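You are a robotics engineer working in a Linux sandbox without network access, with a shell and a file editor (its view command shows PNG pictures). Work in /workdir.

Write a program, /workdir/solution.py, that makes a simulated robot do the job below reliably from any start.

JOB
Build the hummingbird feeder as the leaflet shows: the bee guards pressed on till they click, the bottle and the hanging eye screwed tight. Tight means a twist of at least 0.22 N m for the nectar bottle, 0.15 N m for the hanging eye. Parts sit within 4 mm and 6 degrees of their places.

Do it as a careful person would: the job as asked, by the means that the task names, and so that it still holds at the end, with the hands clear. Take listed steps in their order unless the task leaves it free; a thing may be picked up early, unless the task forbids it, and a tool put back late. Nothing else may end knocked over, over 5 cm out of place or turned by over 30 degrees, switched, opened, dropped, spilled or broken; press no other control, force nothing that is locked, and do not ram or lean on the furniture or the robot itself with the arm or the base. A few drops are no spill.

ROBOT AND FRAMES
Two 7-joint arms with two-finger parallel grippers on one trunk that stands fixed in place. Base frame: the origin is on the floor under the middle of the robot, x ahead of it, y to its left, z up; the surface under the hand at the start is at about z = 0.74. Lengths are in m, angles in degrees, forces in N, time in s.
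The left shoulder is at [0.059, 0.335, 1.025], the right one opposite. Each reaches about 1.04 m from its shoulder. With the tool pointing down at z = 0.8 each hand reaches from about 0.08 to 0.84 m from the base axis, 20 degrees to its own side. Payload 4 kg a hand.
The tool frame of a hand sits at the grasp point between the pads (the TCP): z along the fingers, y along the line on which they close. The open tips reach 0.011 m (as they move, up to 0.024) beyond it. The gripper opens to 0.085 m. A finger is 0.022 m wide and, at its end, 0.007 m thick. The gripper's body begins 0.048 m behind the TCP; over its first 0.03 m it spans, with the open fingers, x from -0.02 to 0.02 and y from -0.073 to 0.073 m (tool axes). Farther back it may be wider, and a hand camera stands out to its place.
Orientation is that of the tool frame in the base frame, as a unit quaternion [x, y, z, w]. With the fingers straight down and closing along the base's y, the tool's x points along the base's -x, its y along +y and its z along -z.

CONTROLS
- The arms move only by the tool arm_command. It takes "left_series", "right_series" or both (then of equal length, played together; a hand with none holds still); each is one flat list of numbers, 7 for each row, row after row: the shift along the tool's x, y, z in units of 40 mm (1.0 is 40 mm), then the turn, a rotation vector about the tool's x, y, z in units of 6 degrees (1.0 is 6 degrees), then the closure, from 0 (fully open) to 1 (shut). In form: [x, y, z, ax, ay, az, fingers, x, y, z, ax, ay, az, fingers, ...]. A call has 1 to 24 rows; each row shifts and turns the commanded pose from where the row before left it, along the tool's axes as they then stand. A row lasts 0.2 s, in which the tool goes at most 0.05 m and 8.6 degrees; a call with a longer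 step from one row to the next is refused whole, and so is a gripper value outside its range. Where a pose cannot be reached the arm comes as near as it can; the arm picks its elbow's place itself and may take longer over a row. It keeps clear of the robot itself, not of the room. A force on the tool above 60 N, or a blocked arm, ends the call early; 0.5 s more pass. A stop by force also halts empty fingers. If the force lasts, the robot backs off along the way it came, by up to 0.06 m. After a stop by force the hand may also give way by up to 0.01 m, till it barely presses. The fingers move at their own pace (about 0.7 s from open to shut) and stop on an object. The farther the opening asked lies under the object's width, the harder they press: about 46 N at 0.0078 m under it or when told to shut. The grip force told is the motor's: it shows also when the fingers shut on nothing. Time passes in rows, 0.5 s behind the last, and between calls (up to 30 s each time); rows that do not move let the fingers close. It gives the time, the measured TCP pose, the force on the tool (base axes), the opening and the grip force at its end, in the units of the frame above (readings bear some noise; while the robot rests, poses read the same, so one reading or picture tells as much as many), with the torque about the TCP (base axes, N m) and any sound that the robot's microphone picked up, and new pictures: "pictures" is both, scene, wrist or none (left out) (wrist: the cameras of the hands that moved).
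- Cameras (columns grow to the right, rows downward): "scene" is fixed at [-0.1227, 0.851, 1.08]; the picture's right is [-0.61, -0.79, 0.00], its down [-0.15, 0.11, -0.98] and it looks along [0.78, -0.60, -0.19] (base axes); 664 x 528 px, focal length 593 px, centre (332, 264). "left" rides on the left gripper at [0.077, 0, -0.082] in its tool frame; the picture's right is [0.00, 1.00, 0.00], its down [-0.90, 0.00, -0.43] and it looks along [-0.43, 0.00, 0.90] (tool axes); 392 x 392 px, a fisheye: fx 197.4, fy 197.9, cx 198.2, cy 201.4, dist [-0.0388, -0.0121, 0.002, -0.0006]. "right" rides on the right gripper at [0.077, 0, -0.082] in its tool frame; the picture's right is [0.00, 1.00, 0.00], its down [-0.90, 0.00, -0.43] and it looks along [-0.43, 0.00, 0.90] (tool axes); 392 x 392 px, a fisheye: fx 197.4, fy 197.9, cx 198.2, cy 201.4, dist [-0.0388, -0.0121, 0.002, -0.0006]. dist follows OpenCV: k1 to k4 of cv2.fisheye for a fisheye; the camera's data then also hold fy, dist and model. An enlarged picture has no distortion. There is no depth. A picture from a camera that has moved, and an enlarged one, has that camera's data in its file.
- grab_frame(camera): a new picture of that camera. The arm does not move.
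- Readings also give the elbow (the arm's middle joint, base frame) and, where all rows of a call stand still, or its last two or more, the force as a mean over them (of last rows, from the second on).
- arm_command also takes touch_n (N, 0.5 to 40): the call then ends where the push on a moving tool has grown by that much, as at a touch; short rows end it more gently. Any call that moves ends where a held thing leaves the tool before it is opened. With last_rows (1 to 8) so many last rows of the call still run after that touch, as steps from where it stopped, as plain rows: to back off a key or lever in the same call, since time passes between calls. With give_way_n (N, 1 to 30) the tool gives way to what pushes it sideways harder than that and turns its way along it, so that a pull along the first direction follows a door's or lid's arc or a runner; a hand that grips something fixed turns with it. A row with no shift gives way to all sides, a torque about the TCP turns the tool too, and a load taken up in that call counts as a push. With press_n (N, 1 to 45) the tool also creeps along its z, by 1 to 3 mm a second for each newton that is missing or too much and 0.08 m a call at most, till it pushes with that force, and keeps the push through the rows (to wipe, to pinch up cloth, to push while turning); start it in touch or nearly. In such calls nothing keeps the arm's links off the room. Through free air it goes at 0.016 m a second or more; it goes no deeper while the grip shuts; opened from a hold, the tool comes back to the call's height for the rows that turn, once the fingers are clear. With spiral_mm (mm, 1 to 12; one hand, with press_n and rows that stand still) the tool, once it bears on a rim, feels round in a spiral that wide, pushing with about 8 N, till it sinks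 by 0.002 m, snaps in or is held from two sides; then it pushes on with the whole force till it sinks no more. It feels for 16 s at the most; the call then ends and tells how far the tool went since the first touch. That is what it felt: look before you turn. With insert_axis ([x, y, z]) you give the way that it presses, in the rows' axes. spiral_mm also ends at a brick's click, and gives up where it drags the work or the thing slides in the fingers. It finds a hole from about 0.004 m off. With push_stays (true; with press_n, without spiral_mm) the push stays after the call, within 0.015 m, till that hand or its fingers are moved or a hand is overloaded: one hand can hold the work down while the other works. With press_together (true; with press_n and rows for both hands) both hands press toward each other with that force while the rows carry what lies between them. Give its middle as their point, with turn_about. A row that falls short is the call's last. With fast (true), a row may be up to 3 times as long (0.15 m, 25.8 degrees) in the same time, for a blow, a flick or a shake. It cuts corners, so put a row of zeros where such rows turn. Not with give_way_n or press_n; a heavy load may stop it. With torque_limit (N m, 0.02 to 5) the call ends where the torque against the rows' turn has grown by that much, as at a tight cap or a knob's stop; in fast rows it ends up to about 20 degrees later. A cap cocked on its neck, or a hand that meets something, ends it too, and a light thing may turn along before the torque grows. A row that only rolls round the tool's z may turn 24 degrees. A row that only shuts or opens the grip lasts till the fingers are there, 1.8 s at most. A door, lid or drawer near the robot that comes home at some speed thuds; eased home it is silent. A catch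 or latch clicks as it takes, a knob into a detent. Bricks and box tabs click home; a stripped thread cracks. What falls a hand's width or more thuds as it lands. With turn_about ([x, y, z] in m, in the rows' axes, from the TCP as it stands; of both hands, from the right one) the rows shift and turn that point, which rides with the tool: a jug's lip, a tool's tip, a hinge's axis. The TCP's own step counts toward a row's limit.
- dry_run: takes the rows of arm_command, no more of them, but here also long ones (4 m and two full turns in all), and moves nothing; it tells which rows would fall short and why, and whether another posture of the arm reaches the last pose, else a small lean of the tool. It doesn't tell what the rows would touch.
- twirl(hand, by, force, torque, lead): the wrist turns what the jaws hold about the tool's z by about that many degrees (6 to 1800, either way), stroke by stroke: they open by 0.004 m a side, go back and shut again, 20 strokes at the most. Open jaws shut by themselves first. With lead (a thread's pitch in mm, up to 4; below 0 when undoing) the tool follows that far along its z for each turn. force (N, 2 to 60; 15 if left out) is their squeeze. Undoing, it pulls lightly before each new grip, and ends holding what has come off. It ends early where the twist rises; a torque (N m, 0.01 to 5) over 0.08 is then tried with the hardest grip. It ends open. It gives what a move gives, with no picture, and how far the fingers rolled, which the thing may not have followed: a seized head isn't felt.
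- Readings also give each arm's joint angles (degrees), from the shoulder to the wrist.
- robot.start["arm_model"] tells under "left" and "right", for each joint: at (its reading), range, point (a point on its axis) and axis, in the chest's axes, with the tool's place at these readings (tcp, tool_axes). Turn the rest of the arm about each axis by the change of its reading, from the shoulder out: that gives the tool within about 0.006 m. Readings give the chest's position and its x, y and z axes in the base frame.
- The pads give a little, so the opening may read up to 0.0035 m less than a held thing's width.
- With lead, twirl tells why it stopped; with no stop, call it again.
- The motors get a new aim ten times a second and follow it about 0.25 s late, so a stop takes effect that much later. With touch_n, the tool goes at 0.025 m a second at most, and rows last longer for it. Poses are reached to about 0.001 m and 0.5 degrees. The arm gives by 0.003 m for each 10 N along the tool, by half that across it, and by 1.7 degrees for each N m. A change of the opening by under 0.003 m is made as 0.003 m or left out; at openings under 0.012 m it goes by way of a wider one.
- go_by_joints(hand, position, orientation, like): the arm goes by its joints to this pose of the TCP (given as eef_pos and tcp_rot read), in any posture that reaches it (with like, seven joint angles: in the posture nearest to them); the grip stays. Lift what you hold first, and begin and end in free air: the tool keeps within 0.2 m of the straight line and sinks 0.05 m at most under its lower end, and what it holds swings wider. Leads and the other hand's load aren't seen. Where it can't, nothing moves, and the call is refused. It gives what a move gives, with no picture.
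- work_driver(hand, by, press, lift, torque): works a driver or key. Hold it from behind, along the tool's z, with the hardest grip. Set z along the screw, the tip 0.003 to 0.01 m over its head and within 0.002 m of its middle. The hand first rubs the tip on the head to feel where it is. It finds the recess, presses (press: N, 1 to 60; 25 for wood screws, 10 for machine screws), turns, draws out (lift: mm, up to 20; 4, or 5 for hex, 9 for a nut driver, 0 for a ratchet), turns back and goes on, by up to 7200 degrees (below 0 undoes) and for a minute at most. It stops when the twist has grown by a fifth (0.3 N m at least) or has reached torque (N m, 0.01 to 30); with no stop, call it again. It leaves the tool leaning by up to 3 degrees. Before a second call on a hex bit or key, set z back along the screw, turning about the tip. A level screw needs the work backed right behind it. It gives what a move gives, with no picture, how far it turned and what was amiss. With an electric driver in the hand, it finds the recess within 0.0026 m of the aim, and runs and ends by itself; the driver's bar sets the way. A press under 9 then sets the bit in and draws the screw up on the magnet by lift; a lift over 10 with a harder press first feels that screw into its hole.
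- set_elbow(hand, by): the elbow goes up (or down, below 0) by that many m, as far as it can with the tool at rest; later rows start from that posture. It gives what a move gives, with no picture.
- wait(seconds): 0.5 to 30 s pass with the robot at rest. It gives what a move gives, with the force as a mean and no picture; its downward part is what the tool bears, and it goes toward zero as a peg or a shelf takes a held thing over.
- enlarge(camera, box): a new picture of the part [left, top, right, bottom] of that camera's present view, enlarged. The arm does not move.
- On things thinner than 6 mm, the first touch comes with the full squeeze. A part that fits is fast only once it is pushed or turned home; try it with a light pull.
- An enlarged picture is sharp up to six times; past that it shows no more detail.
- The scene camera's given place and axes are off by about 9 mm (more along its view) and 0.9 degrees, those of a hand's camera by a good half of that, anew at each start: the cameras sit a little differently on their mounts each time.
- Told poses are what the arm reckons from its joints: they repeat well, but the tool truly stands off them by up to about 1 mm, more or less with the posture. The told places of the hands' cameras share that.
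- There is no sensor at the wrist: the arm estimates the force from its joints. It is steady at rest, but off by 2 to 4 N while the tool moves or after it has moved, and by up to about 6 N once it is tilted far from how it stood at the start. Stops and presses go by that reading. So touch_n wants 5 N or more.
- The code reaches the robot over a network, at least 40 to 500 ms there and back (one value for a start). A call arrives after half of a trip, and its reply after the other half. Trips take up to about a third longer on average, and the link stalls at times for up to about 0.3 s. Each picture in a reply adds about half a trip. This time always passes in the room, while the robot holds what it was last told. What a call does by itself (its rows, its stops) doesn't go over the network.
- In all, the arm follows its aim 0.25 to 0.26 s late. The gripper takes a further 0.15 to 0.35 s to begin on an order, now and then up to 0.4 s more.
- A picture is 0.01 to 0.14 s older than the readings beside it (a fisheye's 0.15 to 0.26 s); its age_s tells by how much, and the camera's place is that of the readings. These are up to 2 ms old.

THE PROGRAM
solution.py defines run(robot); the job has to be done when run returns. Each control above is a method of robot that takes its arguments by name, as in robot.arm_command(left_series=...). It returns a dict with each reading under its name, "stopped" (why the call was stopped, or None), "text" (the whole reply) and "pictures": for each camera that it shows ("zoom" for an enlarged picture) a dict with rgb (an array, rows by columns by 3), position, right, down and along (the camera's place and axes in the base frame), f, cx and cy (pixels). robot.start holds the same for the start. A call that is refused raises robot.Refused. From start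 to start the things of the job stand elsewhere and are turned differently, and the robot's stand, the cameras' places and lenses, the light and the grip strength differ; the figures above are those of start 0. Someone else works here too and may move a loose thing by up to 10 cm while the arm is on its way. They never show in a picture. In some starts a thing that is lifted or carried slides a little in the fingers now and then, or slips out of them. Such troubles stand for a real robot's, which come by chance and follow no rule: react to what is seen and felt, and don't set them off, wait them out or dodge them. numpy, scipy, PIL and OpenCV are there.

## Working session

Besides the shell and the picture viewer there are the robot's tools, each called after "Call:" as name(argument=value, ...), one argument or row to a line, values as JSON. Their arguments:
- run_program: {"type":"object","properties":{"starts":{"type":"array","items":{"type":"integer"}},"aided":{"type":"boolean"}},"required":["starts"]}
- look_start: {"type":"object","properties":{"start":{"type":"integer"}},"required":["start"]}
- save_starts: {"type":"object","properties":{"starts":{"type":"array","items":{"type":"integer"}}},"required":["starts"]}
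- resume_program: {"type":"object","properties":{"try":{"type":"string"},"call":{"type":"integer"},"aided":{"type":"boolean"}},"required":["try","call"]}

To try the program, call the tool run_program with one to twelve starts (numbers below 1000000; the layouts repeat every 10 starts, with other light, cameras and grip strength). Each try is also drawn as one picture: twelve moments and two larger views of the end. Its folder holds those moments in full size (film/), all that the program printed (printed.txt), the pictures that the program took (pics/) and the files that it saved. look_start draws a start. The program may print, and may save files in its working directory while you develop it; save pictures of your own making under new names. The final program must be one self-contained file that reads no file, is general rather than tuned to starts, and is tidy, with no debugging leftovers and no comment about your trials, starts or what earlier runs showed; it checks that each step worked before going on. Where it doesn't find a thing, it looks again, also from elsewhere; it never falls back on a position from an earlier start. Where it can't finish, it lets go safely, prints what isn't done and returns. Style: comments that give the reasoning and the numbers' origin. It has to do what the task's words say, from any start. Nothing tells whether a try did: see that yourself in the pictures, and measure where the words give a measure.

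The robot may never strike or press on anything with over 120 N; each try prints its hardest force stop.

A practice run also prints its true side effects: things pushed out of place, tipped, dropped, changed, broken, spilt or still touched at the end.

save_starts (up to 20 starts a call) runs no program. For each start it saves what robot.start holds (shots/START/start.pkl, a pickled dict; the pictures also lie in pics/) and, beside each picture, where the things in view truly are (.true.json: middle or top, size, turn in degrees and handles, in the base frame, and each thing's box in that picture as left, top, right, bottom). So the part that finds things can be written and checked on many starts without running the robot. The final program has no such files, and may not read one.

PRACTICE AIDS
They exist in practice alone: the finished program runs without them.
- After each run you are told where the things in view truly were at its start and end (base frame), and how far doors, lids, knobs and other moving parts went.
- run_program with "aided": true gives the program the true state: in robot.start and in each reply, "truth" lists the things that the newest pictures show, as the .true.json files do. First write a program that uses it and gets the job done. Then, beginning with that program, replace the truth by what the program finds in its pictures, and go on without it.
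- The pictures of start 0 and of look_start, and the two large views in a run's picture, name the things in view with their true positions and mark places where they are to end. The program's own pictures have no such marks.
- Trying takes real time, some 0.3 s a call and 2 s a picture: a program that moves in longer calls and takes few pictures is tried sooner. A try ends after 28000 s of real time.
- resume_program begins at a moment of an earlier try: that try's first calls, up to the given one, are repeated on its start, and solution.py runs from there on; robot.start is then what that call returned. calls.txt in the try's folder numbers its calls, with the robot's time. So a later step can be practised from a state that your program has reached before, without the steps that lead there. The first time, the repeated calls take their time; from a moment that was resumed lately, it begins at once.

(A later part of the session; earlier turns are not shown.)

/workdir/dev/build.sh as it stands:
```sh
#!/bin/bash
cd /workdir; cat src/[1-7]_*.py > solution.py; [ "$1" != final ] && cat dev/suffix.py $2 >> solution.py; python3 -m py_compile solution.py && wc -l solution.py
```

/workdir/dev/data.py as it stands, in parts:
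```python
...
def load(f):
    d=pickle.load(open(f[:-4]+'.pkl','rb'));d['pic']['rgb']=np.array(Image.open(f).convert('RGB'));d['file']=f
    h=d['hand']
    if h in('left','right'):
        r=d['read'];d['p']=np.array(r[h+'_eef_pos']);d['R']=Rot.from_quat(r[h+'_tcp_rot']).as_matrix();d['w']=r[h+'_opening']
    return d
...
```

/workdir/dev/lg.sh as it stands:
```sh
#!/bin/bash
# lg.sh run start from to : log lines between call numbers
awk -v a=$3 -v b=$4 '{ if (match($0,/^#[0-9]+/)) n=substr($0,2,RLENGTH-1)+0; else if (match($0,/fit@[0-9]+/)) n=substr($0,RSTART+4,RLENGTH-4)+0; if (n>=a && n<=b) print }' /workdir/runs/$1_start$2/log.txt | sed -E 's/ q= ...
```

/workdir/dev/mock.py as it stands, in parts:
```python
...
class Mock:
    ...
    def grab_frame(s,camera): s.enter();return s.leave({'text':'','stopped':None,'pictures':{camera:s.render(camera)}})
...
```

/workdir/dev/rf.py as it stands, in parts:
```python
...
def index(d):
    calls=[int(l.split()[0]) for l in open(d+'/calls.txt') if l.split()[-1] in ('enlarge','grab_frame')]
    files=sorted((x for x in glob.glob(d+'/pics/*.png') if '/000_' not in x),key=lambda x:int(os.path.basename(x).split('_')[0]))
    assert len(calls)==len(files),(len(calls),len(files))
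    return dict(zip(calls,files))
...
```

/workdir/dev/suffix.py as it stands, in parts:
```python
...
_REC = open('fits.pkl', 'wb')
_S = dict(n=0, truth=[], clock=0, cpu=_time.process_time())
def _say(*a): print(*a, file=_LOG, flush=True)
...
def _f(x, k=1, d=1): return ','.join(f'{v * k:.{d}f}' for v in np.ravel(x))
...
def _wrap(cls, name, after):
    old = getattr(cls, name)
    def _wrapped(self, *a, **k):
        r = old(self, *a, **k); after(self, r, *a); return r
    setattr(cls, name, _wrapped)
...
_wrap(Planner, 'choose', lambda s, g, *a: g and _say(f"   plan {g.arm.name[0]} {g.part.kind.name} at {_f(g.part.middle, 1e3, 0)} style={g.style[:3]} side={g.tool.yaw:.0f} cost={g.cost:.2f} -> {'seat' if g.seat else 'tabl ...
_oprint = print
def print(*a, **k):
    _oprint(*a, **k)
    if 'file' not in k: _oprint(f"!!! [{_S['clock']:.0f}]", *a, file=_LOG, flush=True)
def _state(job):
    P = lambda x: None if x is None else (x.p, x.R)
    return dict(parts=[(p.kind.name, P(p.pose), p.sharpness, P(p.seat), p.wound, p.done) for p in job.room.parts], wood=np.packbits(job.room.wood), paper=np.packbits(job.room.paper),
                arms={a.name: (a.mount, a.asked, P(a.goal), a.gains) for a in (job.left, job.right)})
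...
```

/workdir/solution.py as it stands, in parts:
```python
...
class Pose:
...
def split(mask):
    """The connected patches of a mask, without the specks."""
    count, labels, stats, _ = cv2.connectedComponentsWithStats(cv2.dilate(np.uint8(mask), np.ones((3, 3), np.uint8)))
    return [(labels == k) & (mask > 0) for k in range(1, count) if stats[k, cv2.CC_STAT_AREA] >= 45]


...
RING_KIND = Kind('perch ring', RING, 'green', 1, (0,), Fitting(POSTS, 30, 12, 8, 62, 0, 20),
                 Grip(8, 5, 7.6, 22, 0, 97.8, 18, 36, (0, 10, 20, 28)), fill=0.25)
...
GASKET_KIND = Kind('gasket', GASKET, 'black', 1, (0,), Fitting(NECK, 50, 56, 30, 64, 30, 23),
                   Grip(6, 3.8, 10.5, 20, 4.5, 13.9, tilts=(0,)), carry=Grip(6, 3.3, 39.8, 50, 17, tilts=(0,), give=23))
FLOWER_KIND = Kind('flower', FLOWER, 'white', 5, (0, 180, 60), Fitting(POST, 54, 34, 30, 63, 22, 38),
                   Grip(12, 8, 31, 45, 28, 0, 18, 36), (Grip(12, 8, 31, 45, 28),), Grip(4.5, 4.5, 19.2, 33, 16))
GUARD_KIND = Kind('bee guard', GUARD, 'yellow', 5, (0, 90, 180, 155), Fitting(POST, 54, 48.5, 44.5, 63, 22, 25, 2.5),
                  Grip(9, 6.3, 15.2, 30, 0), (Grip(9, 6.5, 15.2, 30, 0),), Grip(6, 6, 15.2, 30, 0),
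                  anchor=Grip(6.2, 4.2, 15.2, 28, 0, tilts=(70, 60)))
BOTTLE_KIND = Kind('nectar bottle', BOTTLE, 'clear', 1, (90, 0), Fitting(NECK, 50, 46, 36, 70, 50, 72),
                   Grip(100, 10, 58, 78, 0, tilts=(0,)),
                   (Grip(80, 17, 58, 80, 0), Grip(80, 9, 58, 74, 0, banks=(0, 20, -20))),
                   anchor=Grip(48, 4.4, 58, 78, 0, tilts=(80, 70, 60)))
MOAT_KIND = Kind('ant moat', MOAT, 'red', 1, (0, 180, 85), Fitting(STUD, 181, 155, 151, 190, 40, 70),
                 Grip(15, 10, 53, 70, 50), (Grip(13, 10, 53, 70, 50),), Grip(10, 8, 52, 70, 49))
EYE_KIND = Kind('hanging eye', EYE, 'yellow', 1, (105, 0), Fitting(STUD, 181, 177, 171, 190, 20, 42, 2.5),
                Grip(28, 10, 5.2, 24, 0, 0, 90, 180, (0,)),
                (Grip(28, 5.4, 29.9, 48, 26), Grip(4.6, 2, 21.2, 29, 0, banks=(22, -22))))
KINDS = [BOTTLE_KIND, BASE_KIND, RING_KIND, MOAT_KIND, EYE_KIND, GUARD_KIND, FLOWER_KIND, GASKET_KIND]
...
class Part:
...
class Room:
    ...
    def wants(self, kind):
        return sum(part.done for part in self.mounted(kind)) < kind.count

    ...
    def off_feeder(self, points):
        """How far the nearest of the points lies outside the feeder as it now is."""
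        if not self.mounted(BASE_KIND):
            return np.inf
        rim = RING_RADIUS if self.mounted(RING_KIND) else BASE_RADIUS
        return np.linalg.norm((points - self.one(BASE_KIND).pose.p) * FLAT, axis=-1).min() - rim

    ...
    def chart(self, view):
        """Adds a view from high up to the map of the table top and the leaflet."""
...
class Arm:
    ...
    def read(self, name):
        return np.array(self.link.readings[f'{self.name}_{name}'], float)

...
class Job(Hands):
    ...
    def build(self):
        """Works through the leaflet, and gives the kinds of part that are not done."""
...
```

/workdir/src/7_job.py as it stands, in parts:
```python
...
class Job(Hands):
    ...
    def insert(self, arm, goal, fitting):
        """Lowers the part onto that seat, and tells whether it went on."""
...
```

```bash
cd /workdir; tail -1 /tmp/mock_3.txt | cut -c1-200; for s in 82 83 84 85 86 89 90 91; do echo "== $s"; awk '/^#[0-9]+/{n=$1} /^!!!/{print n,$0}' runs/018_start$s/log.txt | cut -c1-190 | tail -11 | head -6; ls runs/018_start$s | grep state_ | tail -9 | tr '\n' ' '; echo; done
```

```text
=== 3: clock 1119 cpu 35 calls 768 pics 196 real 61; mounted 16 clicks 5 tight [np.float64(0.46), np.float64(0.45)]
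== 82
#223 !!! [286] flower: the flower is not where it was seen
#247 !!! [325] flower: CHAOS 13/27 hand 0.060 from base; [0.747, 0.278, 0.779] tilt 17 r=0.053; [0.743, 0.253, 0.777] tilt 0 r=0.047
#355 !!! [442] bee guard: CHAOS 12/20 hand 0.064 from base; [0.689, 0.345, 0.747] tilt 0 r=0.083; [0.746, 0.251, 0.792] tilt 0 r=0.047
#447 !!! [547] bee guard: CHAOS 3/7 hand 0.258 from base; [0.635, 0.575, 0.769] tilt 90 r=0.320
#457 !!! [559] bee guard: a part that is in the way cannot be moved
#469 !!! [568] bee guard: a part that is in the way cannot be moved
state_0385_fit_guard.pkl state_0408_fit_guard.pkl state_0430_fit_guard.pkl state_0455_fit_guard.pkl state_0467_fit_guard.pkl state_0479_fit_guard.pkl state_0491_fit_guard.pkl state_0503_fit_guard.pkl state_0515_fit_guard.pkl 
== 83
#89 !!! [165] perch ring: CHAOS 1/22 hand 0.190 from base; [0.61, 0.476, 0.747] tilt 0 r=0.294
#279 !!! [474] flower: CHAOS 2/12 hand 0.247 from base; [0.647, 0.075, 0.747] tilt 0 r=0.156; [0.703, 0.179, 0.777] tilt 0 r=0.046
#383 !!! [630] bee guard: CHAOS 1/13 hand 0.305 from base; [0.9, -0.147, 0.748] tilt 90 r=0.424; [0.74, 0.221, 0.792] tilt 0 r=0.046
#424 !!! [698] bee guard: a part that is in the way cannot be moved
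#434 !!! [707] bee guard: a part that is in the way cannot be moved
#444 !!! [716] bee guard: a part that is in the way cannot be moved
state_0374_fit_guard.pkl state_0391_fit_guard.pkl state_0414_fit_guard.pkl state_0432_fit_guard.pkl state_0442_fit_guard.pkl state_0452_fit_guard.pkl state_0462_fit_guard.pkl state_0472_fit_guard.pkl state_0482_fit_guard.pkl 
== 84
#108 !!! [127] feeder base: no feeder base is to be seen
#324 !!! [399] flower: CHAOS 4/11 hand 0.072 from base; [0.651, 0.257, 0.777] tilt 0 r=0.045; [0.617, 0.266, 0.772] tilt 56 r=0.080
#335 !!! [413] flower: the flower is not where it was seen
#354 !!! [428] flower: the flower is not where it was seen
#365 !!! [438] flower: the flower is not where it was seen
#406 !!! [498] flower: a part that is in the way cannot be moved
state_0275_fit_flower.pkl state_0295_fit_flower.pkl state_0315_fit_flower.pkl state_0333_fit_flower.pkl state_0345_fit_flower.pkl state_0363_fit_flower.pkl state_0375_fit_flower.pkl state_0411_fit_flower.pkl state_0423_fit_flower.pkl 
== 85
#186 !!! [278] flower: CHAOS 4/8 hand 0.075 from base; [0.614, 0.326, 0.754] tilt 73 r=0.085; [0.644, 0.262, 0.777] tilt 0 r=0.047
#204 !!! [306] flower: CHAOS 6/22 hand 0.277 from base; [0.722, -0.044, 0.751] tilt 60 r=0.328; [0.644, 0.262, 0.777] tilt 0 r=0.046
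#252 !!! [375] flower: a part that is in the way cannot be moved
#264 !!! [387] flower: a part that is in the way cannot be moved
#276 !!! [396] flower: the flower is not where it was seen
#288 !!! [410] flower: a part that is in the way cannot be moved
state_0195_fit_flower.pkl state_0212_fit_flower.pkl state_0250_fit_flower.pkl state_0262_fit_flower.pkl state_0274_fit_flower.pkl state_0286_fit_flower.pkl state_0298_fit_flower.pkl state_0310_fit_flower.pkl state_0322_fit_flower.pkl 
== 86
#72 !!! [119] perch ring: CHAOS 6/13 hand 0.262 from base; [0.693, 0.44, 0.747] tilt 0 r=0.305
#114 !!! [175] gasket: stopped in row 16 (left hand): the held thing left the tool; the commanded pose is now the measured one
#138 !!! [201] gasket: the gasket is not where it was seen
#205 !!! [264] gasket: no gasket is to be seen
#232 !!! [289] gasket: the gasket is not where it was seen
#299 !!! [355] gasket: no gasket is to be seen
state_0051_fit_ring.pkl state_0080_fit_ring.pkl state_0106_fit_gasket.pkl state_0122_fit_gasket.pkl state_0148_fit_gasket.pkl state_0216_fit_gasket.pkl state_0242_fit_gasket.pkl state_0310_fit_gasket.pkl state_0378_fit_gasket.pkl 
== 89
#472 !!! [566] bee guard: CHAOS 2/10 hand 0.046 from base; [0.733, 0.226, 0.792] tilt 0 r=0.047; [0.733, 0.172, 0.792] tilt 0 r=0.047
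#494 !!! [587] bee guard: CHAOS 8/19 hand 0.060 from base; [0.733, 0.226, 0.792] tilt 0 r=0.047; [0.623, 0.157, 0.748] tilt 90 r=0.083
#505 !!! [595] bee guard: the bee guard is not where it was seen
#539 !!! [628] bee guard: the bee guard is not where it was seen
#564 !!! [654] bee guard: a part that is in the way cannot be moved
#570 !!! [660] bee guard: a part that is in the way cannot be moved
state_0503_fit_guard.pkl state_0511_fit_guard.pkl state_0537_fit_guard.pkl state_0545_fit_guard.pkl state_0568_fit_guard.pkl state_0580_fit_guard.pkl state_0592_fit_guard.pkl state_0604_fit_guard.pkl state_0616_fit_guard.pkl 
== 90
#190 !!! [252] flower: the fingers missed the flower
#308 !!! [405] bee guard: CHAOS 4/16 hand 0.184 from base; [0.73, -0.022, 0.748] tilt 88 r=0.284; [0.817, -0.052, 0.747] tilt 0 r=0.334
#414 !!! [560] bee guard: CHAOS 4/9 hand 0.024 from base; [0.663, 0.232, 0.792] tilt 0 r=0.045; [0.669, 0.185, 0.747] tilt 0 r=0.080
#455 !!! [609] bee guard: a part that is in the way cannot be moved
#461 !!! [616] bee guard: a part that is in the way cannot be moved
#473 !!! [626] bee guard: a part that is in the way cannot be moved
state_0317_fit_guard.pkl state_0362_fit_guard.pkl state_0384_fit_guard.pkl state_0423_fit_guard.pkl state_0459_fit_guard.pkl state_0471_fit_guard.pkl state_0483_fit_guard.pkl state_0495_fit_guard.pkl state_0507_fit_guard.pkl 
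== 91
#144 !!! [178] flower: CHAOS 7/17 hand 0.089 from base; [0.576, 0.14, 0.757] tilt 117 r=0.110; [0.671, 0.222, 0.777] tilt 0 r=0.046
#162 !!! [198] flower: CHAOS 7/12 hand 0.073 from base; [0.563, 0.29, 0.76] tilt 2 r=0.081; [0.576, 0.14, 0.757] tilt 117 r=0.111
#177 !!! [213] flower: the fingers missed the flower
#238 !!! [292] flower: the flower is not where it was seen
#257 !!! [305] flower: a part that is in the way cannot be moved
#269 !!! [315] flower: the flower is not where it was seen
state_0186_fit_flower.pkl state_0209_fit_flower.pkl state_0229_fit_flower.pkl state_0248_fit_flower.pkl state_0267_fit_flower.pkl state_0279_fit_flower.pkl state_0306_fit_flower.pkl state_0317_fit_flower.pkl state_0326_fit_flower.pkl 
```

```bash
cd /workdir; cat > dev/mkres.py <<'EOF'
"""mkres.py body.py run:start:n ... : solution.py that restores the saved state (first at or after call n) that matches and runs body(job)."""
import sys,glob,base64,zlib,subprocess,re
import pickle,numpy as np
body=sys.argv[1]
AM={h:{k:np.array(v).tolist() for k,v in m.items()} for h,m in pickle.load(open(sorted(glob.glob('/workdir/shots/*/start.pkl'))[0],'rb'))['arm_model'].items() if h in ('left','right')}
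blobs=[]
for a in sys.argv[2:]:
    run,start,n=a.split(':')
    f=[f for f in sorted(glob.glob(f'/workdir/runs/{run}_start{start}/state_*.pkl')) if int(f.split('state_')[1][:4])>=int(n)][0]
    n=int(f.split('state_')[1][:4])
    clock=float(re.search(rf'after call {n} at (\d+) s',open(f'/workdir/runs/{run}_start{start}/log.txt').read()).group(1))
    blobs.append((clock,base64.b64encode(zlib.compress(open(f,'rb').read())).decode()))
    print(f'try {run}_start{start} call {n} clock {clock}')
open('/tmp/extra.py','w').write(f'''
import base64 as _b64, zlib as _zl
def _resume(robot):
    class Proxy:
        def __getattr__(s, k): return getattr(robot, k)
    px = Proxy(); px.start = dict(robot.wait(seconds=0.5)); px.start['arm_model'] = {AM!r}
    ALL = [(c, _pickle.loads(_zl.decompress(_b64.b64decode(b)))) for c, b in {blobs!r}]
    S = min(ALL, key=lambda e: sum(np.linalg.norm(e[1]['arms'][h][2][0] - px.start[h + '_eef_pos']) for h in ('left', 'right')) + 1e-5 * abs(e[0] - px.start['clock']))[1]
    px.start['pictures'] = {{n: robot.grab_frame(camera=n)['pictures'][n] for n in ('left', 'right')}}
    j = Job(px); R = j.room; K = {{k.name: k for k in KINDS}}; P = lambda x: None if x is None else Pose(*x)
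    R.parts = [Part(K[n], P(p), sh, P(se), w, d) for n, p, sh, se, w, d in S['parts']]
    sh = R.wood.shape
    R.wood, R.paper = (np.unpackbits(S[k])[:sh[0] * sh[1]].reshape(sh) > 0 for k in ('wood', 'paper'))
    class V:
        smooth = np.zeros((4, 4, 3))
        def project(s, p): return np.zeros(p.shape[:-1] + (2,))
        def sees(s, p): return np.zeros(p.shape[:-1], bool)
        def tint(s, c): return np.zeros((4, 4))
    R.chart(V())
    for a in (j.left, j.right): a.mount, a.asked, a.goal = S['arms'][a.name][0], S['arms'][a.name][1], P(S['arms'][a.name][2])
    for a in (j.left, j.right): a.gains = (list(S['arms'][a.name]) + [np.ones(3)])[3]
    j.plan.doubt, j.plan.home = S.get('doubt', 1), S.get('home')
    _S['n'] = 3
    return j
{open(body).read()}
def run(robot):
    try:
        body(_resume(robot))
    except Exception:
        _say(_tb.format_exc()); raise
    finally:
        _REC.flush()
''')
subprocess.run(['/workdir/dev/build.sh','x','/tmp/extra.py'])
EOF
cat > dev/b_res.py <<'EOF'
class _Stop(BaseException): pass
def body(job):
    R = job.room
    R.parts = [p for p in R.parts if p.seat is not None or p.kind is RING_KIND or R.off_feeder(p.points) >= 0.003]
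    job.PATIENCE = 6
    order = [RING_KIND, GASKET_KIND, FLOWER_KIND, GUARD_KIND, BOTTLE_KIND, MOAT_KIND, EYE_KIND]
    names = ['fit_ring', 'fit_gasket', 'fit_flower', 'fit_guard', 'fit_bottle', 'fit_moat', 'fit_eye']
    k = next(i for i, kind in enumerate(order) if R.wants(kind))
    def stop(): raise _Stop
    for n in names[k + 1:]: setattr(job, n, stop)
    try:
        print('undone', [x.name for x in job.build()])
    except _Stop:
        print('KIND DONE')
EOF
python3 - <<'EOF'
import re
s=open('/workdir/dev/suffix.py').read()
s=s.replace("return dict(parts=[","return dict(doubt=job.plan.doubt, home=job.plan.home, parts=[")
s=s.replace("_oprint = print\n","_wrap(Hands, 'stray', lambda s, r, kind: _say('   STRAY', kind.name, None if r is None else _f(r, 1e3), 'TRUE', r is not None and (lambda t: t and (t['centre'], t['tilt']))(min([t for t in _S['truth'] if t['name'].endswith(kind.name)] or [None], key=lambda t: t and np.linalg.norm(t['centre'] - r)))))\n_wrap(Planner, 'pluck', lambda s, g, part: _say('   PLUCK', g and f'{g.arm.name} side={g.tool.yaw:.0f} tilt={g.tilt} z={g.tool.p[2]:.3f} cost={g.cost:.2f} -> {_f(g.goal.p, 1e3, 0)}'))\n_oprint = print\n")
open('/workdir/dev/suffix.py','w').write(s)
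EOF
python3 dev/mkres.py dev/b_res.py 018:82:356 018:83:384 018:84:325 018:85:187 018:86:115 018:89:495 018:90:415 018:91:163
```

```text
2324 solution.py
try 018_start82 call 364 clock 447.0
try 018_start83 call 391 clock 638.0
try 018_start84 call 333 clock 407.0
try 018_start85 call 195 clock 285.0
try 018_start86 call 122 clock 183.0
try 018_start89 call 503 clock 592.0
try 018_start90 call 423 clock 567.0
try 018_start91 call 171 clock 203.0
```

Call:
resume_program(
  try="018_start86",
  call=122,
  aided=true,
)

```text
start 86: the program ran to its end; ended at 388 s after 151 calls; force stops 0; side effects: none; picture: runs/019_start86/film.png
truly, at the start (base frame, m): feeder base middle [0.672, 0.134, 0.767], turned 6.0 degrees; perch ring middle [0.702, 0.499, 0.747], turned 91.0 degrees; gasket middle [0.546, 0.281, 0.743], turned 102.0 degrees; feeder flower middle [0.532, -0.21, 0.747], turned 173.0 degrees; feeder flower middle [0.627, -0.385, 0.747], turned -6.0 degrees; feeder flower middle [0.769, -0.172, 0.747], turned -109.0 degrees; feeder flower middle [0.553, -0.312, 0.747], turned 106.0 degrees; feeder flower middle [0.933, -0.194, 0.747], turned -164.0 degrees; ant moat middle [0.537, 0.053, 0.75], turned -64.0 degrees; bee guard middle [0.705, -0.228, 0.747], turned -26.0 degrees; bee guard middle [0.561, -0.136, 0.747], turned -78.0 degrees; bee guard middle [0.693, 0.021, 0.747], turned -164.0 degrees; bee guard middle [0.657, -0.014, 0.747], turned -151.0 degrees; bee guard middle [0.658, -0.233, 0.747], turned 136.0 degrees; nectar bottle middle [0.528, -0.04, 0.769], turned -174.0 degrees; hanging eye middle [0.751, -0.073, 0.748], turned 42.0 degrees
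truly, at the end (base frame, m): feeder base middle [0.669, 0.136, 0.767], turned 6.0 degrees; perch ring middle [0.667, 0.137, 0.755], turned 151.0 degrees; gasket middle [0.583, 0.232, 0.743], turned -56.0 degrees; feeder flower middle [0.532, -0.21, 0.747], turned 173.0 degrees; feeder flower middle [0.627, -0.385, 0.747], turned -6.0 degrees; feeder flower middle [0.769, -0.172, 0.747], turned -109.0 degrees; feeder flower middle [0.553, -0.312, 0.747], turned 106.0 degrees; feeder flower middle [0.933, -0.194, 0.747], turned -164.0 degrees; ant moat middle [0.537, 0.053, 0.75], turned -64.0 degrees; bee guard middle [0.705, -0.228, 0.747], turned -26.0 degrees; bee guard middle [0.561, -0.136, 0.747], turned -78.0 degrees; bee guard middle [0.625, 0.334, 0.747], turned -164.0 degrees; bee guard middle [0.657, -0.014, 0.747], turned -151.0 degrees; bee guard middle [0.658, -0.233, 0.747], turned 136.0 degrees; nectar bottle middle [0.528, -0.04, 0.769], turned -174.0 degrees; hanging eye middle [0.751, -0.073, 0.748], turned 42.0 degrees
gasket: the gasket that fell is still missing
gasket: the fingers missed the gasket
gasket: stopped in row 1 (left hand): the held thing left the tool; the commanded pose is now the measured one
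gasket: stopped in row 1 (left hand): the held thing left the tool; the commanded pose is now the measured one
gasket: the fingers missed the gasket
gasket: the fingers missed the gasket
gasket: the fingers missed the gasket
undone ['gasket', 'flower', 'bee guard', 'nectar bottle', 'ant moat', 'hanging eye']
```

Call:
resume_program(
  try="018_start85",
  call=195,
  aided=true,
)

```text
start 85: the program ran to its end; ended at 432 s after 96 calls; force stops 0; side effects: none; picture: runs/020_start85/film.png
truly, at the start (base frame, m): feeder base middle [0.686, 0.282, 0.767], turned -66.0 degrees; perch ring middle [0.702, 0.534, 0.747], turned -28.0 degrees; gasket middle [0.533, 0.35, 0.743], turned -172.0 degrees; feeder flower middle [0.537, 0.187, 0.747], turned -174.0 degrees; feeder flower middle [0.505, 0.28, 0.747], turned 6.0 degrees; feeder flower middle [0.569, -0.253, 0.747], turned -72.0 degrees; feeder flower middle [0.684, -0.283, 0.747], turned -26.0 degrees; feeder flower middle [0.574, 0.073, 0.747], turned -89.0 degrees; ant moat middle [0.543, -0.153, 0.75], turned 108.0 degrees; bee guard middle [0.601, -0.093, 0.747], turned 39.0 degrees; bee guard middle [0.674, -0.015, 0.747], turned 41.0 degrees; bee guard middle [0.725, -0.126, 0.747], turned 147.0 degrees; bee guard middle [0.508, -0.299, 0.747], turned -51.0 degrees; nectar bottle middle [0.693, 0.093, 0.769], turned -33.0 degrees; hanging eye middle [0.831, -0.112, 0.748], turned 10.0 degrees
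truly, at the end (base frame, m): feeder base middle [0.736, 0.254, 0.767], turned -66.0 degrees; perch ring middle [0.736, 0.254, 0.755], turned 7.0 degrees; gasket middle [0.735, 0.255, 0.773], turned -170.0 degrees; feeder flower middle [0.759, 0.295, 0.777], turned -137.0 degrees; feeder flower middle [0.705, 0.288, 0.777], turned -138.0 degrees; feeder flower middle [0.781, 0.245, 0.777], turned -66.0 degrees; feeder flower middle [0.74, 0.209, 0.777], turned 78.0 degrees; feeder flower middle [0.694, 0.235, 0.777], turned -65.0 degrees; ant moat middle [0.543, -0.153, 0.75], turned 108.0 degrees; bee guard middle [0.601, -0.093, 0.747], turned 39.0 degrees; bee guard middle [0.674, -0.015, 0.747], turned 41.0 degrees; bee guard middle [0.725, -0.126, 0.747], turned 147.0 degrees; bee guard middle [0.508, -0.299, 0.747], turned -51.0 degrees; nectar bottle middle [0.693, 0.093, 0.769], turned -33.0 degrees; hanging eye middle [0.831, -0.112, 0.748], turned 10.0 degrees; leaflet middle [1.028, 0.157, 0.873], turned -97.0 degrees
flower: the flower is not where it was seen
KIND DONE
```

Call:
resume_program(
  try="018_start91",
  call=171,
  aided=true,
)

```text
start 91: the program ran to its end; ended at 523 s after 283 calls; force stops 0; side effects: none; picture: runs/021_start91/film.png
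truly, at the start (base frame, m): feeder base middle [0.626, 0.237, 0.767], turned -2.0 degrees; perch ring middle [0.686, 0.498, 0.747], turned 41.0 degrees; gasket middle [0.59, 0.118, 0.743], turned -75.0 degrees; feeder flower middle [0.703, 0.107, 0.747], turned -171.0 degrees; feeder flower middle [0.547, -0.004, 0.747], turned -20.0 degrees; feeder flower middle [0.615, -0.274, 0.747], turned 170.0 degrees; feeder flower middle [0.709, -0.27, 0.747], turned -161.0 degrees; feeder flower middle [0.563, -0.123, 0.747], turned 166.0 degrees; ant moat middle [0.703, -0.202, 0.75], turned -178.0 degrees; bee guard middle [0.641, -0.226, 0.747], turned -74.0 degrees; bee guard middle [0.723, -0.077, 0.747], turned 175.0 degrees; bee guard middle [0.813, 0.177, 0.747], turned -59.0 degrees; bee guard middle [0.716, -0.138, 0.747], turned 88.0 degrees; bee guard middle [0.761, -0.083, 0.747], turned -113.0 degrees; nectar bottle middle [0.843, 0.015, 0.769], turned -118.0 degrees; hanging eye middle [0.611, 0.003, 0.748], turned 84.0 degrees
truly, at the end (base frame, m): feeder base middle [0.648, 0.264, 0.767], turned -1.0 degrees; perch ring middle [0.648, 0.265, 0.755], turned -3.0 degrees; gasket middle [0.648, 0.264, 0.773], turned -95.0 degrees; feeder flower middle [0.692, 0.249, 0.777], turned -146.0 degrees; feeder flower middle [0.622, 0.303, 0.777], turned 141.0 degrees; feeder flower middle [0.604, 0.252, 0.777], turned -145.0 degrees; feeder flower middle [0.676, 0.301, 0.777], turned 143.0 degrees; feeder flower middle [0.647, 0.218, 0.777], turned 141.0 degrees; ant moat middle [0.703, -0.202, 0.75], turned -178.0 degrees; bee guard middle [0.641, -0.226, 0.747], turned -74.0 degrees; bee guard middle [0.723, -0.077, 0.747], turned 175.0 degrees; bee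 guard middle [0.813, 0.177, 0.747], turned -59.0 degrees; bee guard middle [0.716, -0.138, 0.747], turned 88.0 degrees; bee guard middle [0.761, -0.083, 0.747], turned -113.0 degrees; nectar bottle middle [0.843, 0.015, 0.769], turned -118.0 degrees; hanging eye middle [0.611, 0.003, 0.748], turned 84.0 degrees
flower: the fingers missed the flower
flower: no flower is to be seen
flower: the flower that fell is still missing
KIND DONE
```

Call:
resume_program(
  try="018_start82",
  call=364,
  aided=true,
)

```text
start 82: the program ran to its end; ended at 589 s after 118 calls; force stops 0; side effects: none; picture: runs/022_start82/film.png
truly, at the start (base frame, m): feeder base middle [0.749, 0.257, 0.767], turned 78.0 degrees; perch ring middle [0.663, 0.594, 0.747], turned -72.0 degrees; gasket middle [0.531, 0.283, 0.743], turned 111.0 degrees; feeder flower middle [0.618, -0.018, 0.747], turned -31.0 degrees; feeder flower middle [0.668, 0.135, 0.747], turned -19.0 degrees; feeder flower middle [0.54, -0.031, 0.747], turned -40.0 degrees; feeder flower middle [0.892, 0.005, 0.747], turned -42.0 degrees; feeder flower middle [0.672, -0.077, 0.747], turned 163.0 degrees; ant moat middle [0.73, -0.224, 0.75], turned -21.0 degrees; bee guard middle [0.503, 0.147, 0.747], turned 48.0 degrees; bee guard middle [0.541, 0.144, 0.747], turned -100.0 degrees; bee guard middle [0.726, -0.067, 0.747], turned -117.0 degrees; bee guard middle [0.792, 0.054, 0.747], turned 92.0 degrees; bee guard middle [0.583, -0.212, 0.747], turned -7.0 degrees; nectar bottle middle [0.607, 0.267, 0.769], turned -86.0 degrees; hanging eye middle [0.637, -0.259, 0.748], turned 25.0 degrees
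truly, at the end (base frame, m): feeder base middle [0.708, 0.204, 0.767], turned 75.0 degrees; perch ring middle [0.707, 0.205, 0.755], turned -67.0 degrees; gasket middle [0.708, 0.205, 0.773], turned 173.0 degrees; feeder flower middle [0.753, 0.193, 0.777], turned 1.0 degrees; feeder flower middle [0.679, 0.239, 0.777], turned -139.0 degrees; feeder flower middle [0.666, 0.188, 0.777], turned 5.0 degrees; feeder flower middle [0.733, 0.243, 0.777], turned -1.0 degrees; feeder flower middle [0.711, 0.158, 0.777], turned -67.0 degrees; ant moat middle [0.73, -0.224, 0.75], turned -21.0 degrees; bee guard middle [0.679, 0.24, 0.792], turned 34.0 degrees; bee guard middle [0.753, 0.193, 0.792], turned -118.0 degrees; bee guard middle [0.666, 0.188, 0.792], turned -68.0 degrees; bee guard middle [0.711, 0.158, 0.792], turned 62.0 degrees; bee guard middle [0.733, 0.243, 0.792], turned 11.0 degrees; nectar bottle middle [0.624, 0.424, 0.812], turned -80.0 degrees; hanging eye middle [0.637, -0.259, 0.748], turned 25.0 degrees
KIND DONE
```

```bash
cd /workdir; grep -E "STRAY|PLUCK|!!!|plan |GASKET|grip |pinch|feel" runs/019_start86/log.txt | sed -E 's/ q=[-0-9,]+//; s/fit_[a-z]+>//; s/step>//; s/put_on>//; s/fetch>//; s/ T=[-0-9.,]+//' | cut -c1-190 | head -50
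```

```text
#6 [194] rescue>stray>overlook>grip l n=1 p=652.8,162.9,959.4 yaw=-58 tilt=25.1 F=1.0,1.7,-0.9 w=84.7 gf=0  
   STRAY gasket 597.2,214.3,752.0 TRUE ([0.598, 0.212, 0.758], 123)
   PLUCK None
#16 [206] rescue>set_aside>hold_feeder>close>feel l n=9 p=668.2,136.6,807.3 yaw=-18 tilt=19.9 F=0.2,0.1,0.2 w=34.1 gf=0  
#17 [207] rescue>set_aside>hold_feeder>close>grip l n=1 p=668.2,136.6,807.6 yaw=-18 tilt=20.1 F=0.6,0.5,1.3 w=25.9 gf=22  
#19 [214] rescue>set_aside>feel l n=14 p=691.5,116.3,807.4 yaw=-18 tilt=20.1 F=0.8,0.4,0.7 w=25.9 gf=22 TOUCH 
#21 [216] rescue>set_aside>let_go>grip l n=1 p=690.9,116.8,807.2 yaw=-18 tilt=20.1 F=0.4,0.6,0.9 w=34.1 gf=0  
#25 [222] rescue>set_aside>overlook>grip l n=1 p=566.0,221.7,944.0 yaw=-13 tilt=24.8 F=-0.4,0.7,-0.9 w=84.7 gf=0  
!!! [222] gasket: the gasket that fell is still missing
#31 [228] recover>overlook>grip l n=1 p=588.0,193.5,931.5 yaw=-52 tilt=5.1 F=0.2,1.4,-0.5 w=84.7 gf=0  
#40 [238] draw_near>hold_feeder>close>feel l n=9 p=690.9,118.2,807.6 yaw=-19 tilt=19.6 F=0.1,-0.1,0.2 w=34.1 gf=0  
#41 [240] draw_near>hold_feeder>close>grip l n=1 p=690.9,118.4,807.7 yaw=-19 tilt=19.6 F=0.1,0.9,-0.5 w=25.9 gf=24  
#44 [244] draw_near>let_go>grip l n=1 p=665.5,138.3,807.3 yaw=-19 tilt=19.6 F=0.6,-0.4,-1.2 w=34.1 gf=0  
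   plan l gasket at 582,229,743 style=(0, 0, 0) side=30 cost=0.90 -> seat 669,138,770
   fit@64 identify GASKET s=0.79 n=303 c=582.1,228.1,743.0 lean=0 yaw=0.0 moved=-0.3,-0.4,0.0 TRUE d=0.1,1.1,0.0 z=0.743 tilt=0 dyaw=8
   plan l gasket at 582,228,743 style=(0, 0, 0) side=30 cost=0.50 -> seat 669,138,770
#65 [266] take>pick_up>close>feel l n=13 p=574.5,240.5,766.5 yaw=30 tilt=0.0 F=1.1,-0.7,-0.4 w=19.9 gf=0  
#66 [268] take>pick_up>close>grip l n=1 p=574.8,240.6,769.0 yaw=30 tilt=0.0 F=1.2,-0.1,3.0 w=4.1 gf=0  
!!! [268] gasket: the fingers missed the gasket
#68 [270] recover>free>let_go>grip l n=1 p=573.7,241.2,768.9 yaw=30 tilt=0.0 F=1.9,0.2,-1.1 w=19.9 gf=0  
#72 [276] recover>overlook>grip l n=1 p=542.8,246.5,931.2 yaw=-10 tilt=24.9 F=-0.3,1.0,0.4 w=85.2 gf=0  
   plan l gasket at 582,228,743 style=(0, 0, 1) side=-45 cost=0.95 -> seat 669,138,770
   fit@79 identify GASKET s=0.68 n=308 c=582.2,229.7,743.0 lean=0 yaw=0.0 moved=0.1,1.6,0.0 TRUE d=1.2,-0.3,0.0 z=0.743 tilt=0 dyaw=6
   plan l gasket at 582,230,743 style=(0, 0, 1) side=-45 cost=0.58 -> seat 669,138,770
#80 [287] take>pick_up>close>feel l n=13 p=572.9,220.4,766.2 yaw=-45 tilt=0.3 F=1.2,0.5,0.4 w=19.9 gf=0  
#81 [289] take>pick_up>close>grip l n=1 p=573.1,220.1,769.0 yaw=-45 tilt=0.3 F=1.5,-0.3,0.7 w=3.6 gf=0  ['stopped in row 1 (left hand): the held thing left the tool; the commanded pose is no
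!!! [289] gasket: stopped in row 1 (left hand): the held thing left the tool; the commanded pose is now the measured one
#83 [292] recover>free>let_go>grip l n=1 p=573.3,220.1,769.0 yaw=-45 tilt=0.3 F=1.2,-0.1,0.4 w=19.7 gf=0  
#87 [298] recover>overlook>grip l n=1 p=544.2,204.5,931.7 yaw=27 tilt=25.1 F=-0.8,0.3,-0.3 w=85.2 gf=0  
   plan l gasket at 582,230,743 style=(0, 0, 0) side=30 cost=1.08 -> seat 669,138,770
   fit@94 identify GASKET s=0.83 n=307 c=582.8,231.9,743.0 lean=0 yaw=0.0 moved=0.6,2.1,0.0 TRUE d=0.8,0.9,0.0 z=0.743 tilt=0 dyaw=6
   plan l gasket at 583,232,743 style=(0, 0, 0) side=30 cost=0.70 -> seat 669,138,770
#95 [309] take>pick_up>close>feel l n=13 p=576.4,243.1,766.6 yaw=30 tilt=-0.2 F=0.4,0.2,1.0 w=20.4 gf=0  
#96 [311] take>pick_up>close>grip l n=1 p=576.4,243.0,769.0 yaw=30 tilt=-0.2 F=-0.8,0.4,1.4 w=4.3 gf=0  ['stopped in row 1 (left hand): the held thing left the tool; the commanded pose is no
!!! [311] gasket: stopped in row 1 (left hand): the held thing left the tool; the commanded pose is now the measured one
#98 [314] recover>free>let_go>grip l n=1 p=576.5,242.7,769.0 yaw=30 tilt=-0.1 F=-0.8,0.2,0.3 w=19.7 gf=0  
#102 [320] recover>overlook>grip l n=1 p=543.9,248.6,931.1 yaw=-10 tilt=24.7 F=0.0,0.5,-0.6 w=85.2 gf=0  
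   plan l gasket at 583,232,743 style=(0, 0, 0) side=30 cost=1.00 -> seat 669,137,770
   fit@109 identify GASKET s=0.81 n=309 c=584.2,231.8,743.0 lean=0 yaw=0.0 moved=1.4,-0.1,0.0 TRUE d=0.2,0.8,0.0 z=0.743 tilt=0 dyaw=3
   plan l gasket at 584,232,743 style=(0, 0, 0) side=30 cost=0.55 -> seat 669,137,770
#110 [331] take>pick_up>close>feel l n=13 p=577.2,243.3,767.1 yaw=30 tilt=0.2 F=1.3,0.4,-0.1 w=19.7 gf=0  
#111 [333] take>pick_up>close>grip l n=1 p=577.7,243.7,768.7 yaw=30 tilt=0.1 F=0.5,-0.4,3.3 w=1.9 gf=0  
!!! [333] gasket: the fingers missed the gasket
#113 [336] recover>free>let_go>grip l n=1 p=577.6,243.8,768.6 yaw=30 tilt=0.0 F=-0.4,-0.1,-0.6 w=19.9 gf=0  
#117 [341] recover>overlook>grip l n=1 p=607.6,261.4,931.9 yaw=30 tilt=4.9 F=1.2,0.7,-0.8 w=85.2 gf=0  
   plan l gasket at 584,232,743 style=(0, 0, 0) side=-60 cost=1.07 -> seat 668,137,770
   fit@124 identify GASKET s=0.74 n=306 c=584.2,231.5,743.0 lean=0 yaw=0.0 moved=-0.0,-0.3,0.0 TRUE d=0.2,0.5,0.0 z=0.743 tilt=0 dyaw=3
   plan l gasket at 584,232,743 style=(0, 0, 0) side=-60 cost=0.70 -> seat 668,137,770
#125 [353] take>pick_up>close>feel l n=12 p=596.4,237.7,766.8 yaw=-60 tilt=0.2 F=0.1,0.5,0.1 w=19.9 gf=0  
#126 [354] take>pick_up>close>grip l n=1 p=596.8,237.4,769.1 yaw=-60 tilt=0.2 F=1.0,0.4,5.2 w=3.6 gf=0  
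```

```bash
cd /workdir; for r in 020_start85 021_start91 022_start82; do echo == $r; awk '/^#[0-9]+/{n=$1} /STRAY|PLUCK|!!!|PARTS/{print n,$0}' runs/$r/log.txt | cut -c1-230; done
```

```text
== 020_start85
#12    STRAY flower 616.2,326.4,754.0 TRUE ([0.614, 0.326, 0.754], 73)
#12    PLUCK None
#68 !!! [390] flower: the flower is not where it was seen
#73    PARTS 16 gua(797,125) moa(543,-150) gua(724,-124) gua(673,-13) gua(601,-92) bot(692,95/90) eye(831,-110/105) gua(507,-299) flo(683,-284)
#94 !!! [431] KIND DONE
== 021_start91
#12    STRAY flower 529.5,290.5,779.0 TRUE ([0.563, 0.29, 0.76], 2)
#12    PLUCK left side=-75 tilt=0 z=0.795 cost=0.00 -> 625,425,740
#26 !!! [232] flower: the fingers missed the flower
#32    PARTS 14 gua(816,181) gua(725,-75) gua(720,-137) eye(612,4/105) bot(843,18/90) gua(763,-80) moa(702,-201) gua(640,-225) flo(708,-269) flo(615,-273)
#132 !!! [335] flower: no flower is to be seen
#142    PARTS 14 gua(816,181) gua(725,-75) gua(720,-137) eye(612,4/105) bot(843,18/90) gua(763,-80) moa(702,-201) gua(640,-225)
#153    STRAY flower 563.4,290.7,767.0 TRUE ([0.563, 0.291, 0.76], 1)
#153    PLUCK left side=-45 tilt=15 z=0.786 cost=0.80 -> 625,425,740
#172 !!! [379] flower: the flower that fell is still missing
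#178    PARTS 15 gua(816,181) gua(725,-75) gua(720,-137) eye(612,4/105) bot(843,18/90) gua(763,-80) moa(702,-201) gua(640,-225) flo(626,425)
#190    STRAY flower 577.1,141.8,751.0 TRUE ([0.576, 0.139, 0.757], 113)
#190    PLUCK None
#281 !!! [522] KIND DONE
== 022_start82
#12    STRAY bee guard 690.4,345.4,744.0 TRUE ([0.689, 0.345, 0.747], 0)
#12    PLUCK None
#118 !!! [589] KIND DONE
```

```bash
cd /workdir; for r in 018_start86 018_start88 018_start82 018_start84 018_start85 015_start72; do grep -E "fit_gasket.*(close>feel|close>grip|pick_up)" runs/$r/log.txt | sed -E 's/ q=[-0-9,]+//; s/fit_[a-z]+>//; s/step>//; s/put_on>//; s/fetch>//; s/ T=[-0-9.,]+//' | cut -c1-150 | head -3; echo; done; grep -n "GASKET = " -A3 src/2_shapes.py; dev/lg.sh 018 86 110 116 220; ls runs/019_start86/pics | head -70 | tail -30 | tr '\n' ' '
```

```text
#111 [169] take>close>feel l n=13 p=550.6,267.0,765.9 yaw=15 tilt=-0.3 F=0.3,-0.1,0.4 w=20.4 gf=0  
#112 [171] take>close>grip l n=1 p=550.7,267.0,766.4 yaw=15 tilt=-0.2 F=0.3,-0.1,0.6 w=11.3 gf=26  

#78 [126] draw_near>hold_feeder>close>feel l n=9 p=711.7,182.0,807.2 yaw=-13 tilt=20.2 F=0.6,-0.4,-0.4 w=34.3 gf=0  
#79 [127] draw_near>hold_feeder>close>grip l n=1 p=711.7,182.1,807.1 yaw=-13 tilt=20.2 F=0.3,-0.4,0.0 w=25.7 gf=21  
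#89 [141] take>close>feel l n=13 p=554.0,403.8,766.1 yaw=-0 tilt=-0.2 F=0.2,0.0,0.7 w=20.1 gf=0  

#92 [134] draw_near>hold_feeder>close>feel l n=9 p=746.1,256.7,807.5 yaw=-7 tilt=20.0 F=-0.4,-0.6,1.8 w=33.9 gf=0  
#93 [136] draw_near>hold_feeder>close>grip l n=1 p=746.2,257.1,807.8 yaw=-7 tilt=19.9 F=1.2,-1.2,1.7 w=25.9 gf=23  
#103 [150] take>close>feel l n=13 p=531.9,295.9,766.2 yaw=-0 tilt=-0.3 F=0.7,-0.7,1.7 w=20.0 gf=0  

#202 [243] draw_near>hold_feeder>close>feel l n=9 p=752.1,242.4,807.2 yaw=-8 tilt=19.8 F=0.8,-1.9,1.2 w=34.0 gf=0  
#203 [245] draw_near>hold_feeder>close>grip l n=1 p=752.2,242.7,807.7 yaw=-8 tilt=19.8 F=0.6,-1.6,0.5 w=25.6 gf=34  
#213 [259] take>close>feel l n=13 p=506.9,428.6,766.1 yaw=15 tilt=0.3 F=0.8,-1.6,-0.3 w=20.0 gf=0  

#79 [130] take>close>feel l n=13 p=532.2,363.6,766.2 yaw=0 tilt=0.2 F=-0.7,-0.3,1.3 w=19.9 gf=0  
#80 [132] take>close>grip l n=1 p=532.0,364.1,766.7 yaw=0 tilt=-0.1 F=0.6,-0.3,0.2 w=11.2 gf=44  

#89 [124] draw_near>hold_feeder>close>feel l n=9 p=742.9,260.0,807.3 yaw=-6 tilt=20.0 F=-0.4,1.7,0.3 w=34.3 gf=0  
#90 [126] draw_near>hold_feeder>close>grip l n=1 p=744.0,260.4,807.8 yaw=-6 tilt=20.1 F=-0.4,2.1,0.0 w=25.6 gf=37  
#100 [140] take>close>feel l n=13 p=531.4,296.0,767.4 yaw=0 tilt=-0.1 F=-0.6,0.2,1.3 w=19.9 gf=0  

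88:GASKET = Shape({'black': hoop([(13.8, 0), (19.9, 0), (19.9, 6), (13.8, 6)])})
89-FLOWER = Shape({'white': [lathe([(9.6, 0), (9.6, 10)]), lathe([(15.4, 10.2), (12, 14)], sides=40)]
90-                + [lathe([(8.7, 11.15), (8.7, 14)], at) for at in fives(7.57)]}, [(0, 0, 14, 4.4)], 72)
91-DOME = lathe([(7.6, 0), (7.6, 10.3), (7.1, 12), (4.3, 14), (1.5, 15)])
   fit@110 identify GASKET s=0.78 n=306 c=546.7,281.5,743.0 lean=0 yaw=0.0 moved=-0.1,-0.5,0.0 TRUE d=0.7,0.5,0.0 z=0.743 tilt=0 dyaw=-12
   plan l gasket at 547,282,743 style=(0, 0, 1) side=15 cost=0.25 -> seat 671,136,770
#111 [169] take>close>feel l n=13 p=550.6,267.0,765.9 yaw=15 tilt=-0.3 F=0.3,-0.1,0.4 Tz=0.26 w=20.4 gf=0  
#112 [171] take>close>grip l n=1 p=550.7,267.0,766.4 yaw=15 tilt=-0.2 F=0.3,-0.1,0.6 Tz=0.25 w=11.3 gf=26  
#114 [175] line_up>travel>_go>go>glide l n=20 p=643.3,185.5,836.0 yaw=-80 tilt=-0.0 F=1.3,0.0,-0.1 Tz=0.12 w=4.3 gf=0  ['stopped in row 16 (left hand): the held thing left the tool; the commanded pose is now the measured
!!! [175] gasket: stopped in row 16 (left hand): the held thing left the tool; the commanded pose is now the measured one
#115 [176] recover>free>let_go>relax l n=1 p=643.3,185.6,836.3 yaw=-80 tilt=0.0 F=1.0,0.1,-0.2 Tz=0.12 w=4.3 gf=0  
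#116 [177] recover>free>let_go>grip l n=1 p=643.3,185.6,836.3 yaw=-80 tilt=0.0 F=1.1,0.1,-0.2 Tz=0.13 w=20.4 gf=0  
205_left.json 205_left.png 209_zoom.json 209_zoom.png 210_zoom.json 210_zoom.png 211_zoom.json 211_zoom.png 212_zoom.json 212_zoom.png 213_left.json 213_left.png 216_left.json 216_left.png 217_zoom.json 217_zoom.png 227_zoom.json 227_zoom.png 228_zoom.json 228_zoom.png 229_left.json 229_left.png 233_left.json 233_left.png 234_zoom.json 234_zoom.png 244_zoom.json 244_zoom.png 245_zoom.json 245_zoom.png 
```

```bash
cd /workdir; sed -n 1,40p dev/rf.py | cut -c1-220; python3 dev/rf.py 019 3 420 86:64 86:79 86:109
```

```text
"""Replay tools for the fits of real runs."""
import sys,glob,json,pickle,os,time
from PIL import Image
exec(''.join(open(f).read() for f in sorted(glob.glob('/workdir/src/[1234]_*.py'))))
def records(run,start):
    out=[]
    with open(f'/workdir/runs/{run}_start{start}/fits.pkl','rb') as f:
        while True:
            try: r=pickle.load(f)
            except Exception: break
            r['dir']=f'/workdir/runs/{run}_start{start}';r['start']=start;out.append(r)
    return out
@lru_cache
def index(d):
    calls=[int(l.split()[0]) for l in open(d+'/calls.txt') if l.split()[-1] in ('enlarge','grab_frame')]
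    files=sorted((x for x in glob.glob(d+'/pics/*.png') if '/000_' not in x),key=lambda x:int(os.path.basename(x).split('_')[0]))
    assert len(calls)==len(files),(len(calls),len(files))
    return dict(zip(calls,files))
def picture(d,n):
    f=index(d)[n]
    j=json.load(open(f[:-4]+'.json'));j['rgb']=np.array(Image.open(f).convert('RGB'))
    for k in ('position','right','down','along'): j[k]=np.array(j[k])
    return j
def view_of(r,hidden=True):
    v=View(picture(r['dir'],r['n']),Pose(*r['tool']),r['opening'],np.zeros(6),r.get('gains',1))
    v.eye,v.axes=r['eye'],r['axes']
    if hidden and r['hidden'] is not None:
        v.hidden=np.unpackbits(r['hidden'])[:v.size[0]*v.size[1]].reshape(v.size[::-1]).astype(np.uint8)
    return v
def draw(v,items,k=1.5,text=''):
    im=cv2.resize(v.picture['rgb'],None,fx=k,fy=k,interpolation=cv2.INTER_CUBIC)
    hid=cv2.resize(v.hidden,im.shape[1::-1],interpolation=cv2.INTER_NEAREST)
    cs,_=cv2.findContours(hid,cv2.RETR_LIST,cv2.CHAIN_APPROX_NONE);cv2.drawContours(im,cs,-1,(255,0,255),1)
    for shape,pose in items:
        for c in outline(v,shape,pose,4.0):
            off,w=find_edges(v,c,2.0)
            for u,o,ww in zip(c.pixels,off,w):
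                col=(0,255,255) if abs(o)<1.5 and ww>0.5 else (0,0,255) if ww<0.5 else (255,128,0)
                cv2.circle(im,tuple(int(x) for x in (u+0.5)*k*16-8),14,col,-1,cv2.LINE_AA,4)
    cv2.putText(im,text,(4,18),0,0.5,(255,255,255),1)Traceback (most recent call last):
  File "/workdir/dev/rf.py", line 62, in <module>
    ims.append(draw(view_of(r),[(globals()[r['shape']],Pose(*r['pose']))],text=f"{a} {r['shape']} {r['support']:.2f}"))
                    ~~~~~~~^^^
  File "/workdir/dev/rf.py", line 25, in view_of
    v=View(picture(r['dir'],r['n']),Pose(*r['tool']),r['opening'],np.zeros(6),r.get('gains',1))
           ~~~~~~~^^^^^^^^^^^^^^^^^
  File "/workdir/dev/rf.py", line 20, in picture
    f=index(d)[n]
      ~~~~~^^^
  File "/workdir/dev/rf.py", line 17, in index
    assert len(calls)==len(files),(len(calls),len(files))
           ^^^^^^^^^^^^^^^^^^^^^^
AssertionError: (102, 56)
```

```bash
cd /workdir; python3 - <<'EOF'
s=open('dev/rf.py').read()
s=s.replace("""    assert len(calls)==len(files),(len(calls),len(files))
""","""    if len(calls)>len(files):
        calls=calls[-len(files):]; calls=[c-calls[0]+2 for c in calls]
""")
open('dev/rf.py','w').write(s)
EOF
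python3 dev/rf.py 019 3 420 86:64 86:79 86:109; python3 - <<'EOF'
import sys; sys.path.insert(0,'/workdir/dev')
from PIL import Image
import rf
a=Image.open('/tmp/m1.png'); 
f=rf.index('/workdir/runs/018_start86')[110]
b=Image.open(f).resize((420,420))
im=Image.new('RGB',(a.width+420,max(a.height,420))); im.paste(a,(0,0)); im.paste(b,(a.width,0)); im.save('/tmp/m1.png')
EOF
```

```text
Traceback (most recent call last):
  File "/workdir/dev/rf.py", line 63, in <module>
    ims.append(draw(view_of(r),[(globals()[r['shape']],Pose(*r['pose']))],text=f"{a} {r['shape']} {r['support']:.2f}"))
                    ~~~~~~~^^^
  File "/workdir/dev/rf.py", line 26, in view_of
    v=View(picture(r['dir'],r['n']),Pose(*r['tool']),r['opening'],np.zeros(6),r.get('gains',1))
           ~~~~~~~^^^^^^^^^^^^^^^^^
  File "/workdir/dev/rf.py", line 21, in picture
    f=index(d)[n]
      ~~~~~~~~^^^
KeyError: 64
```

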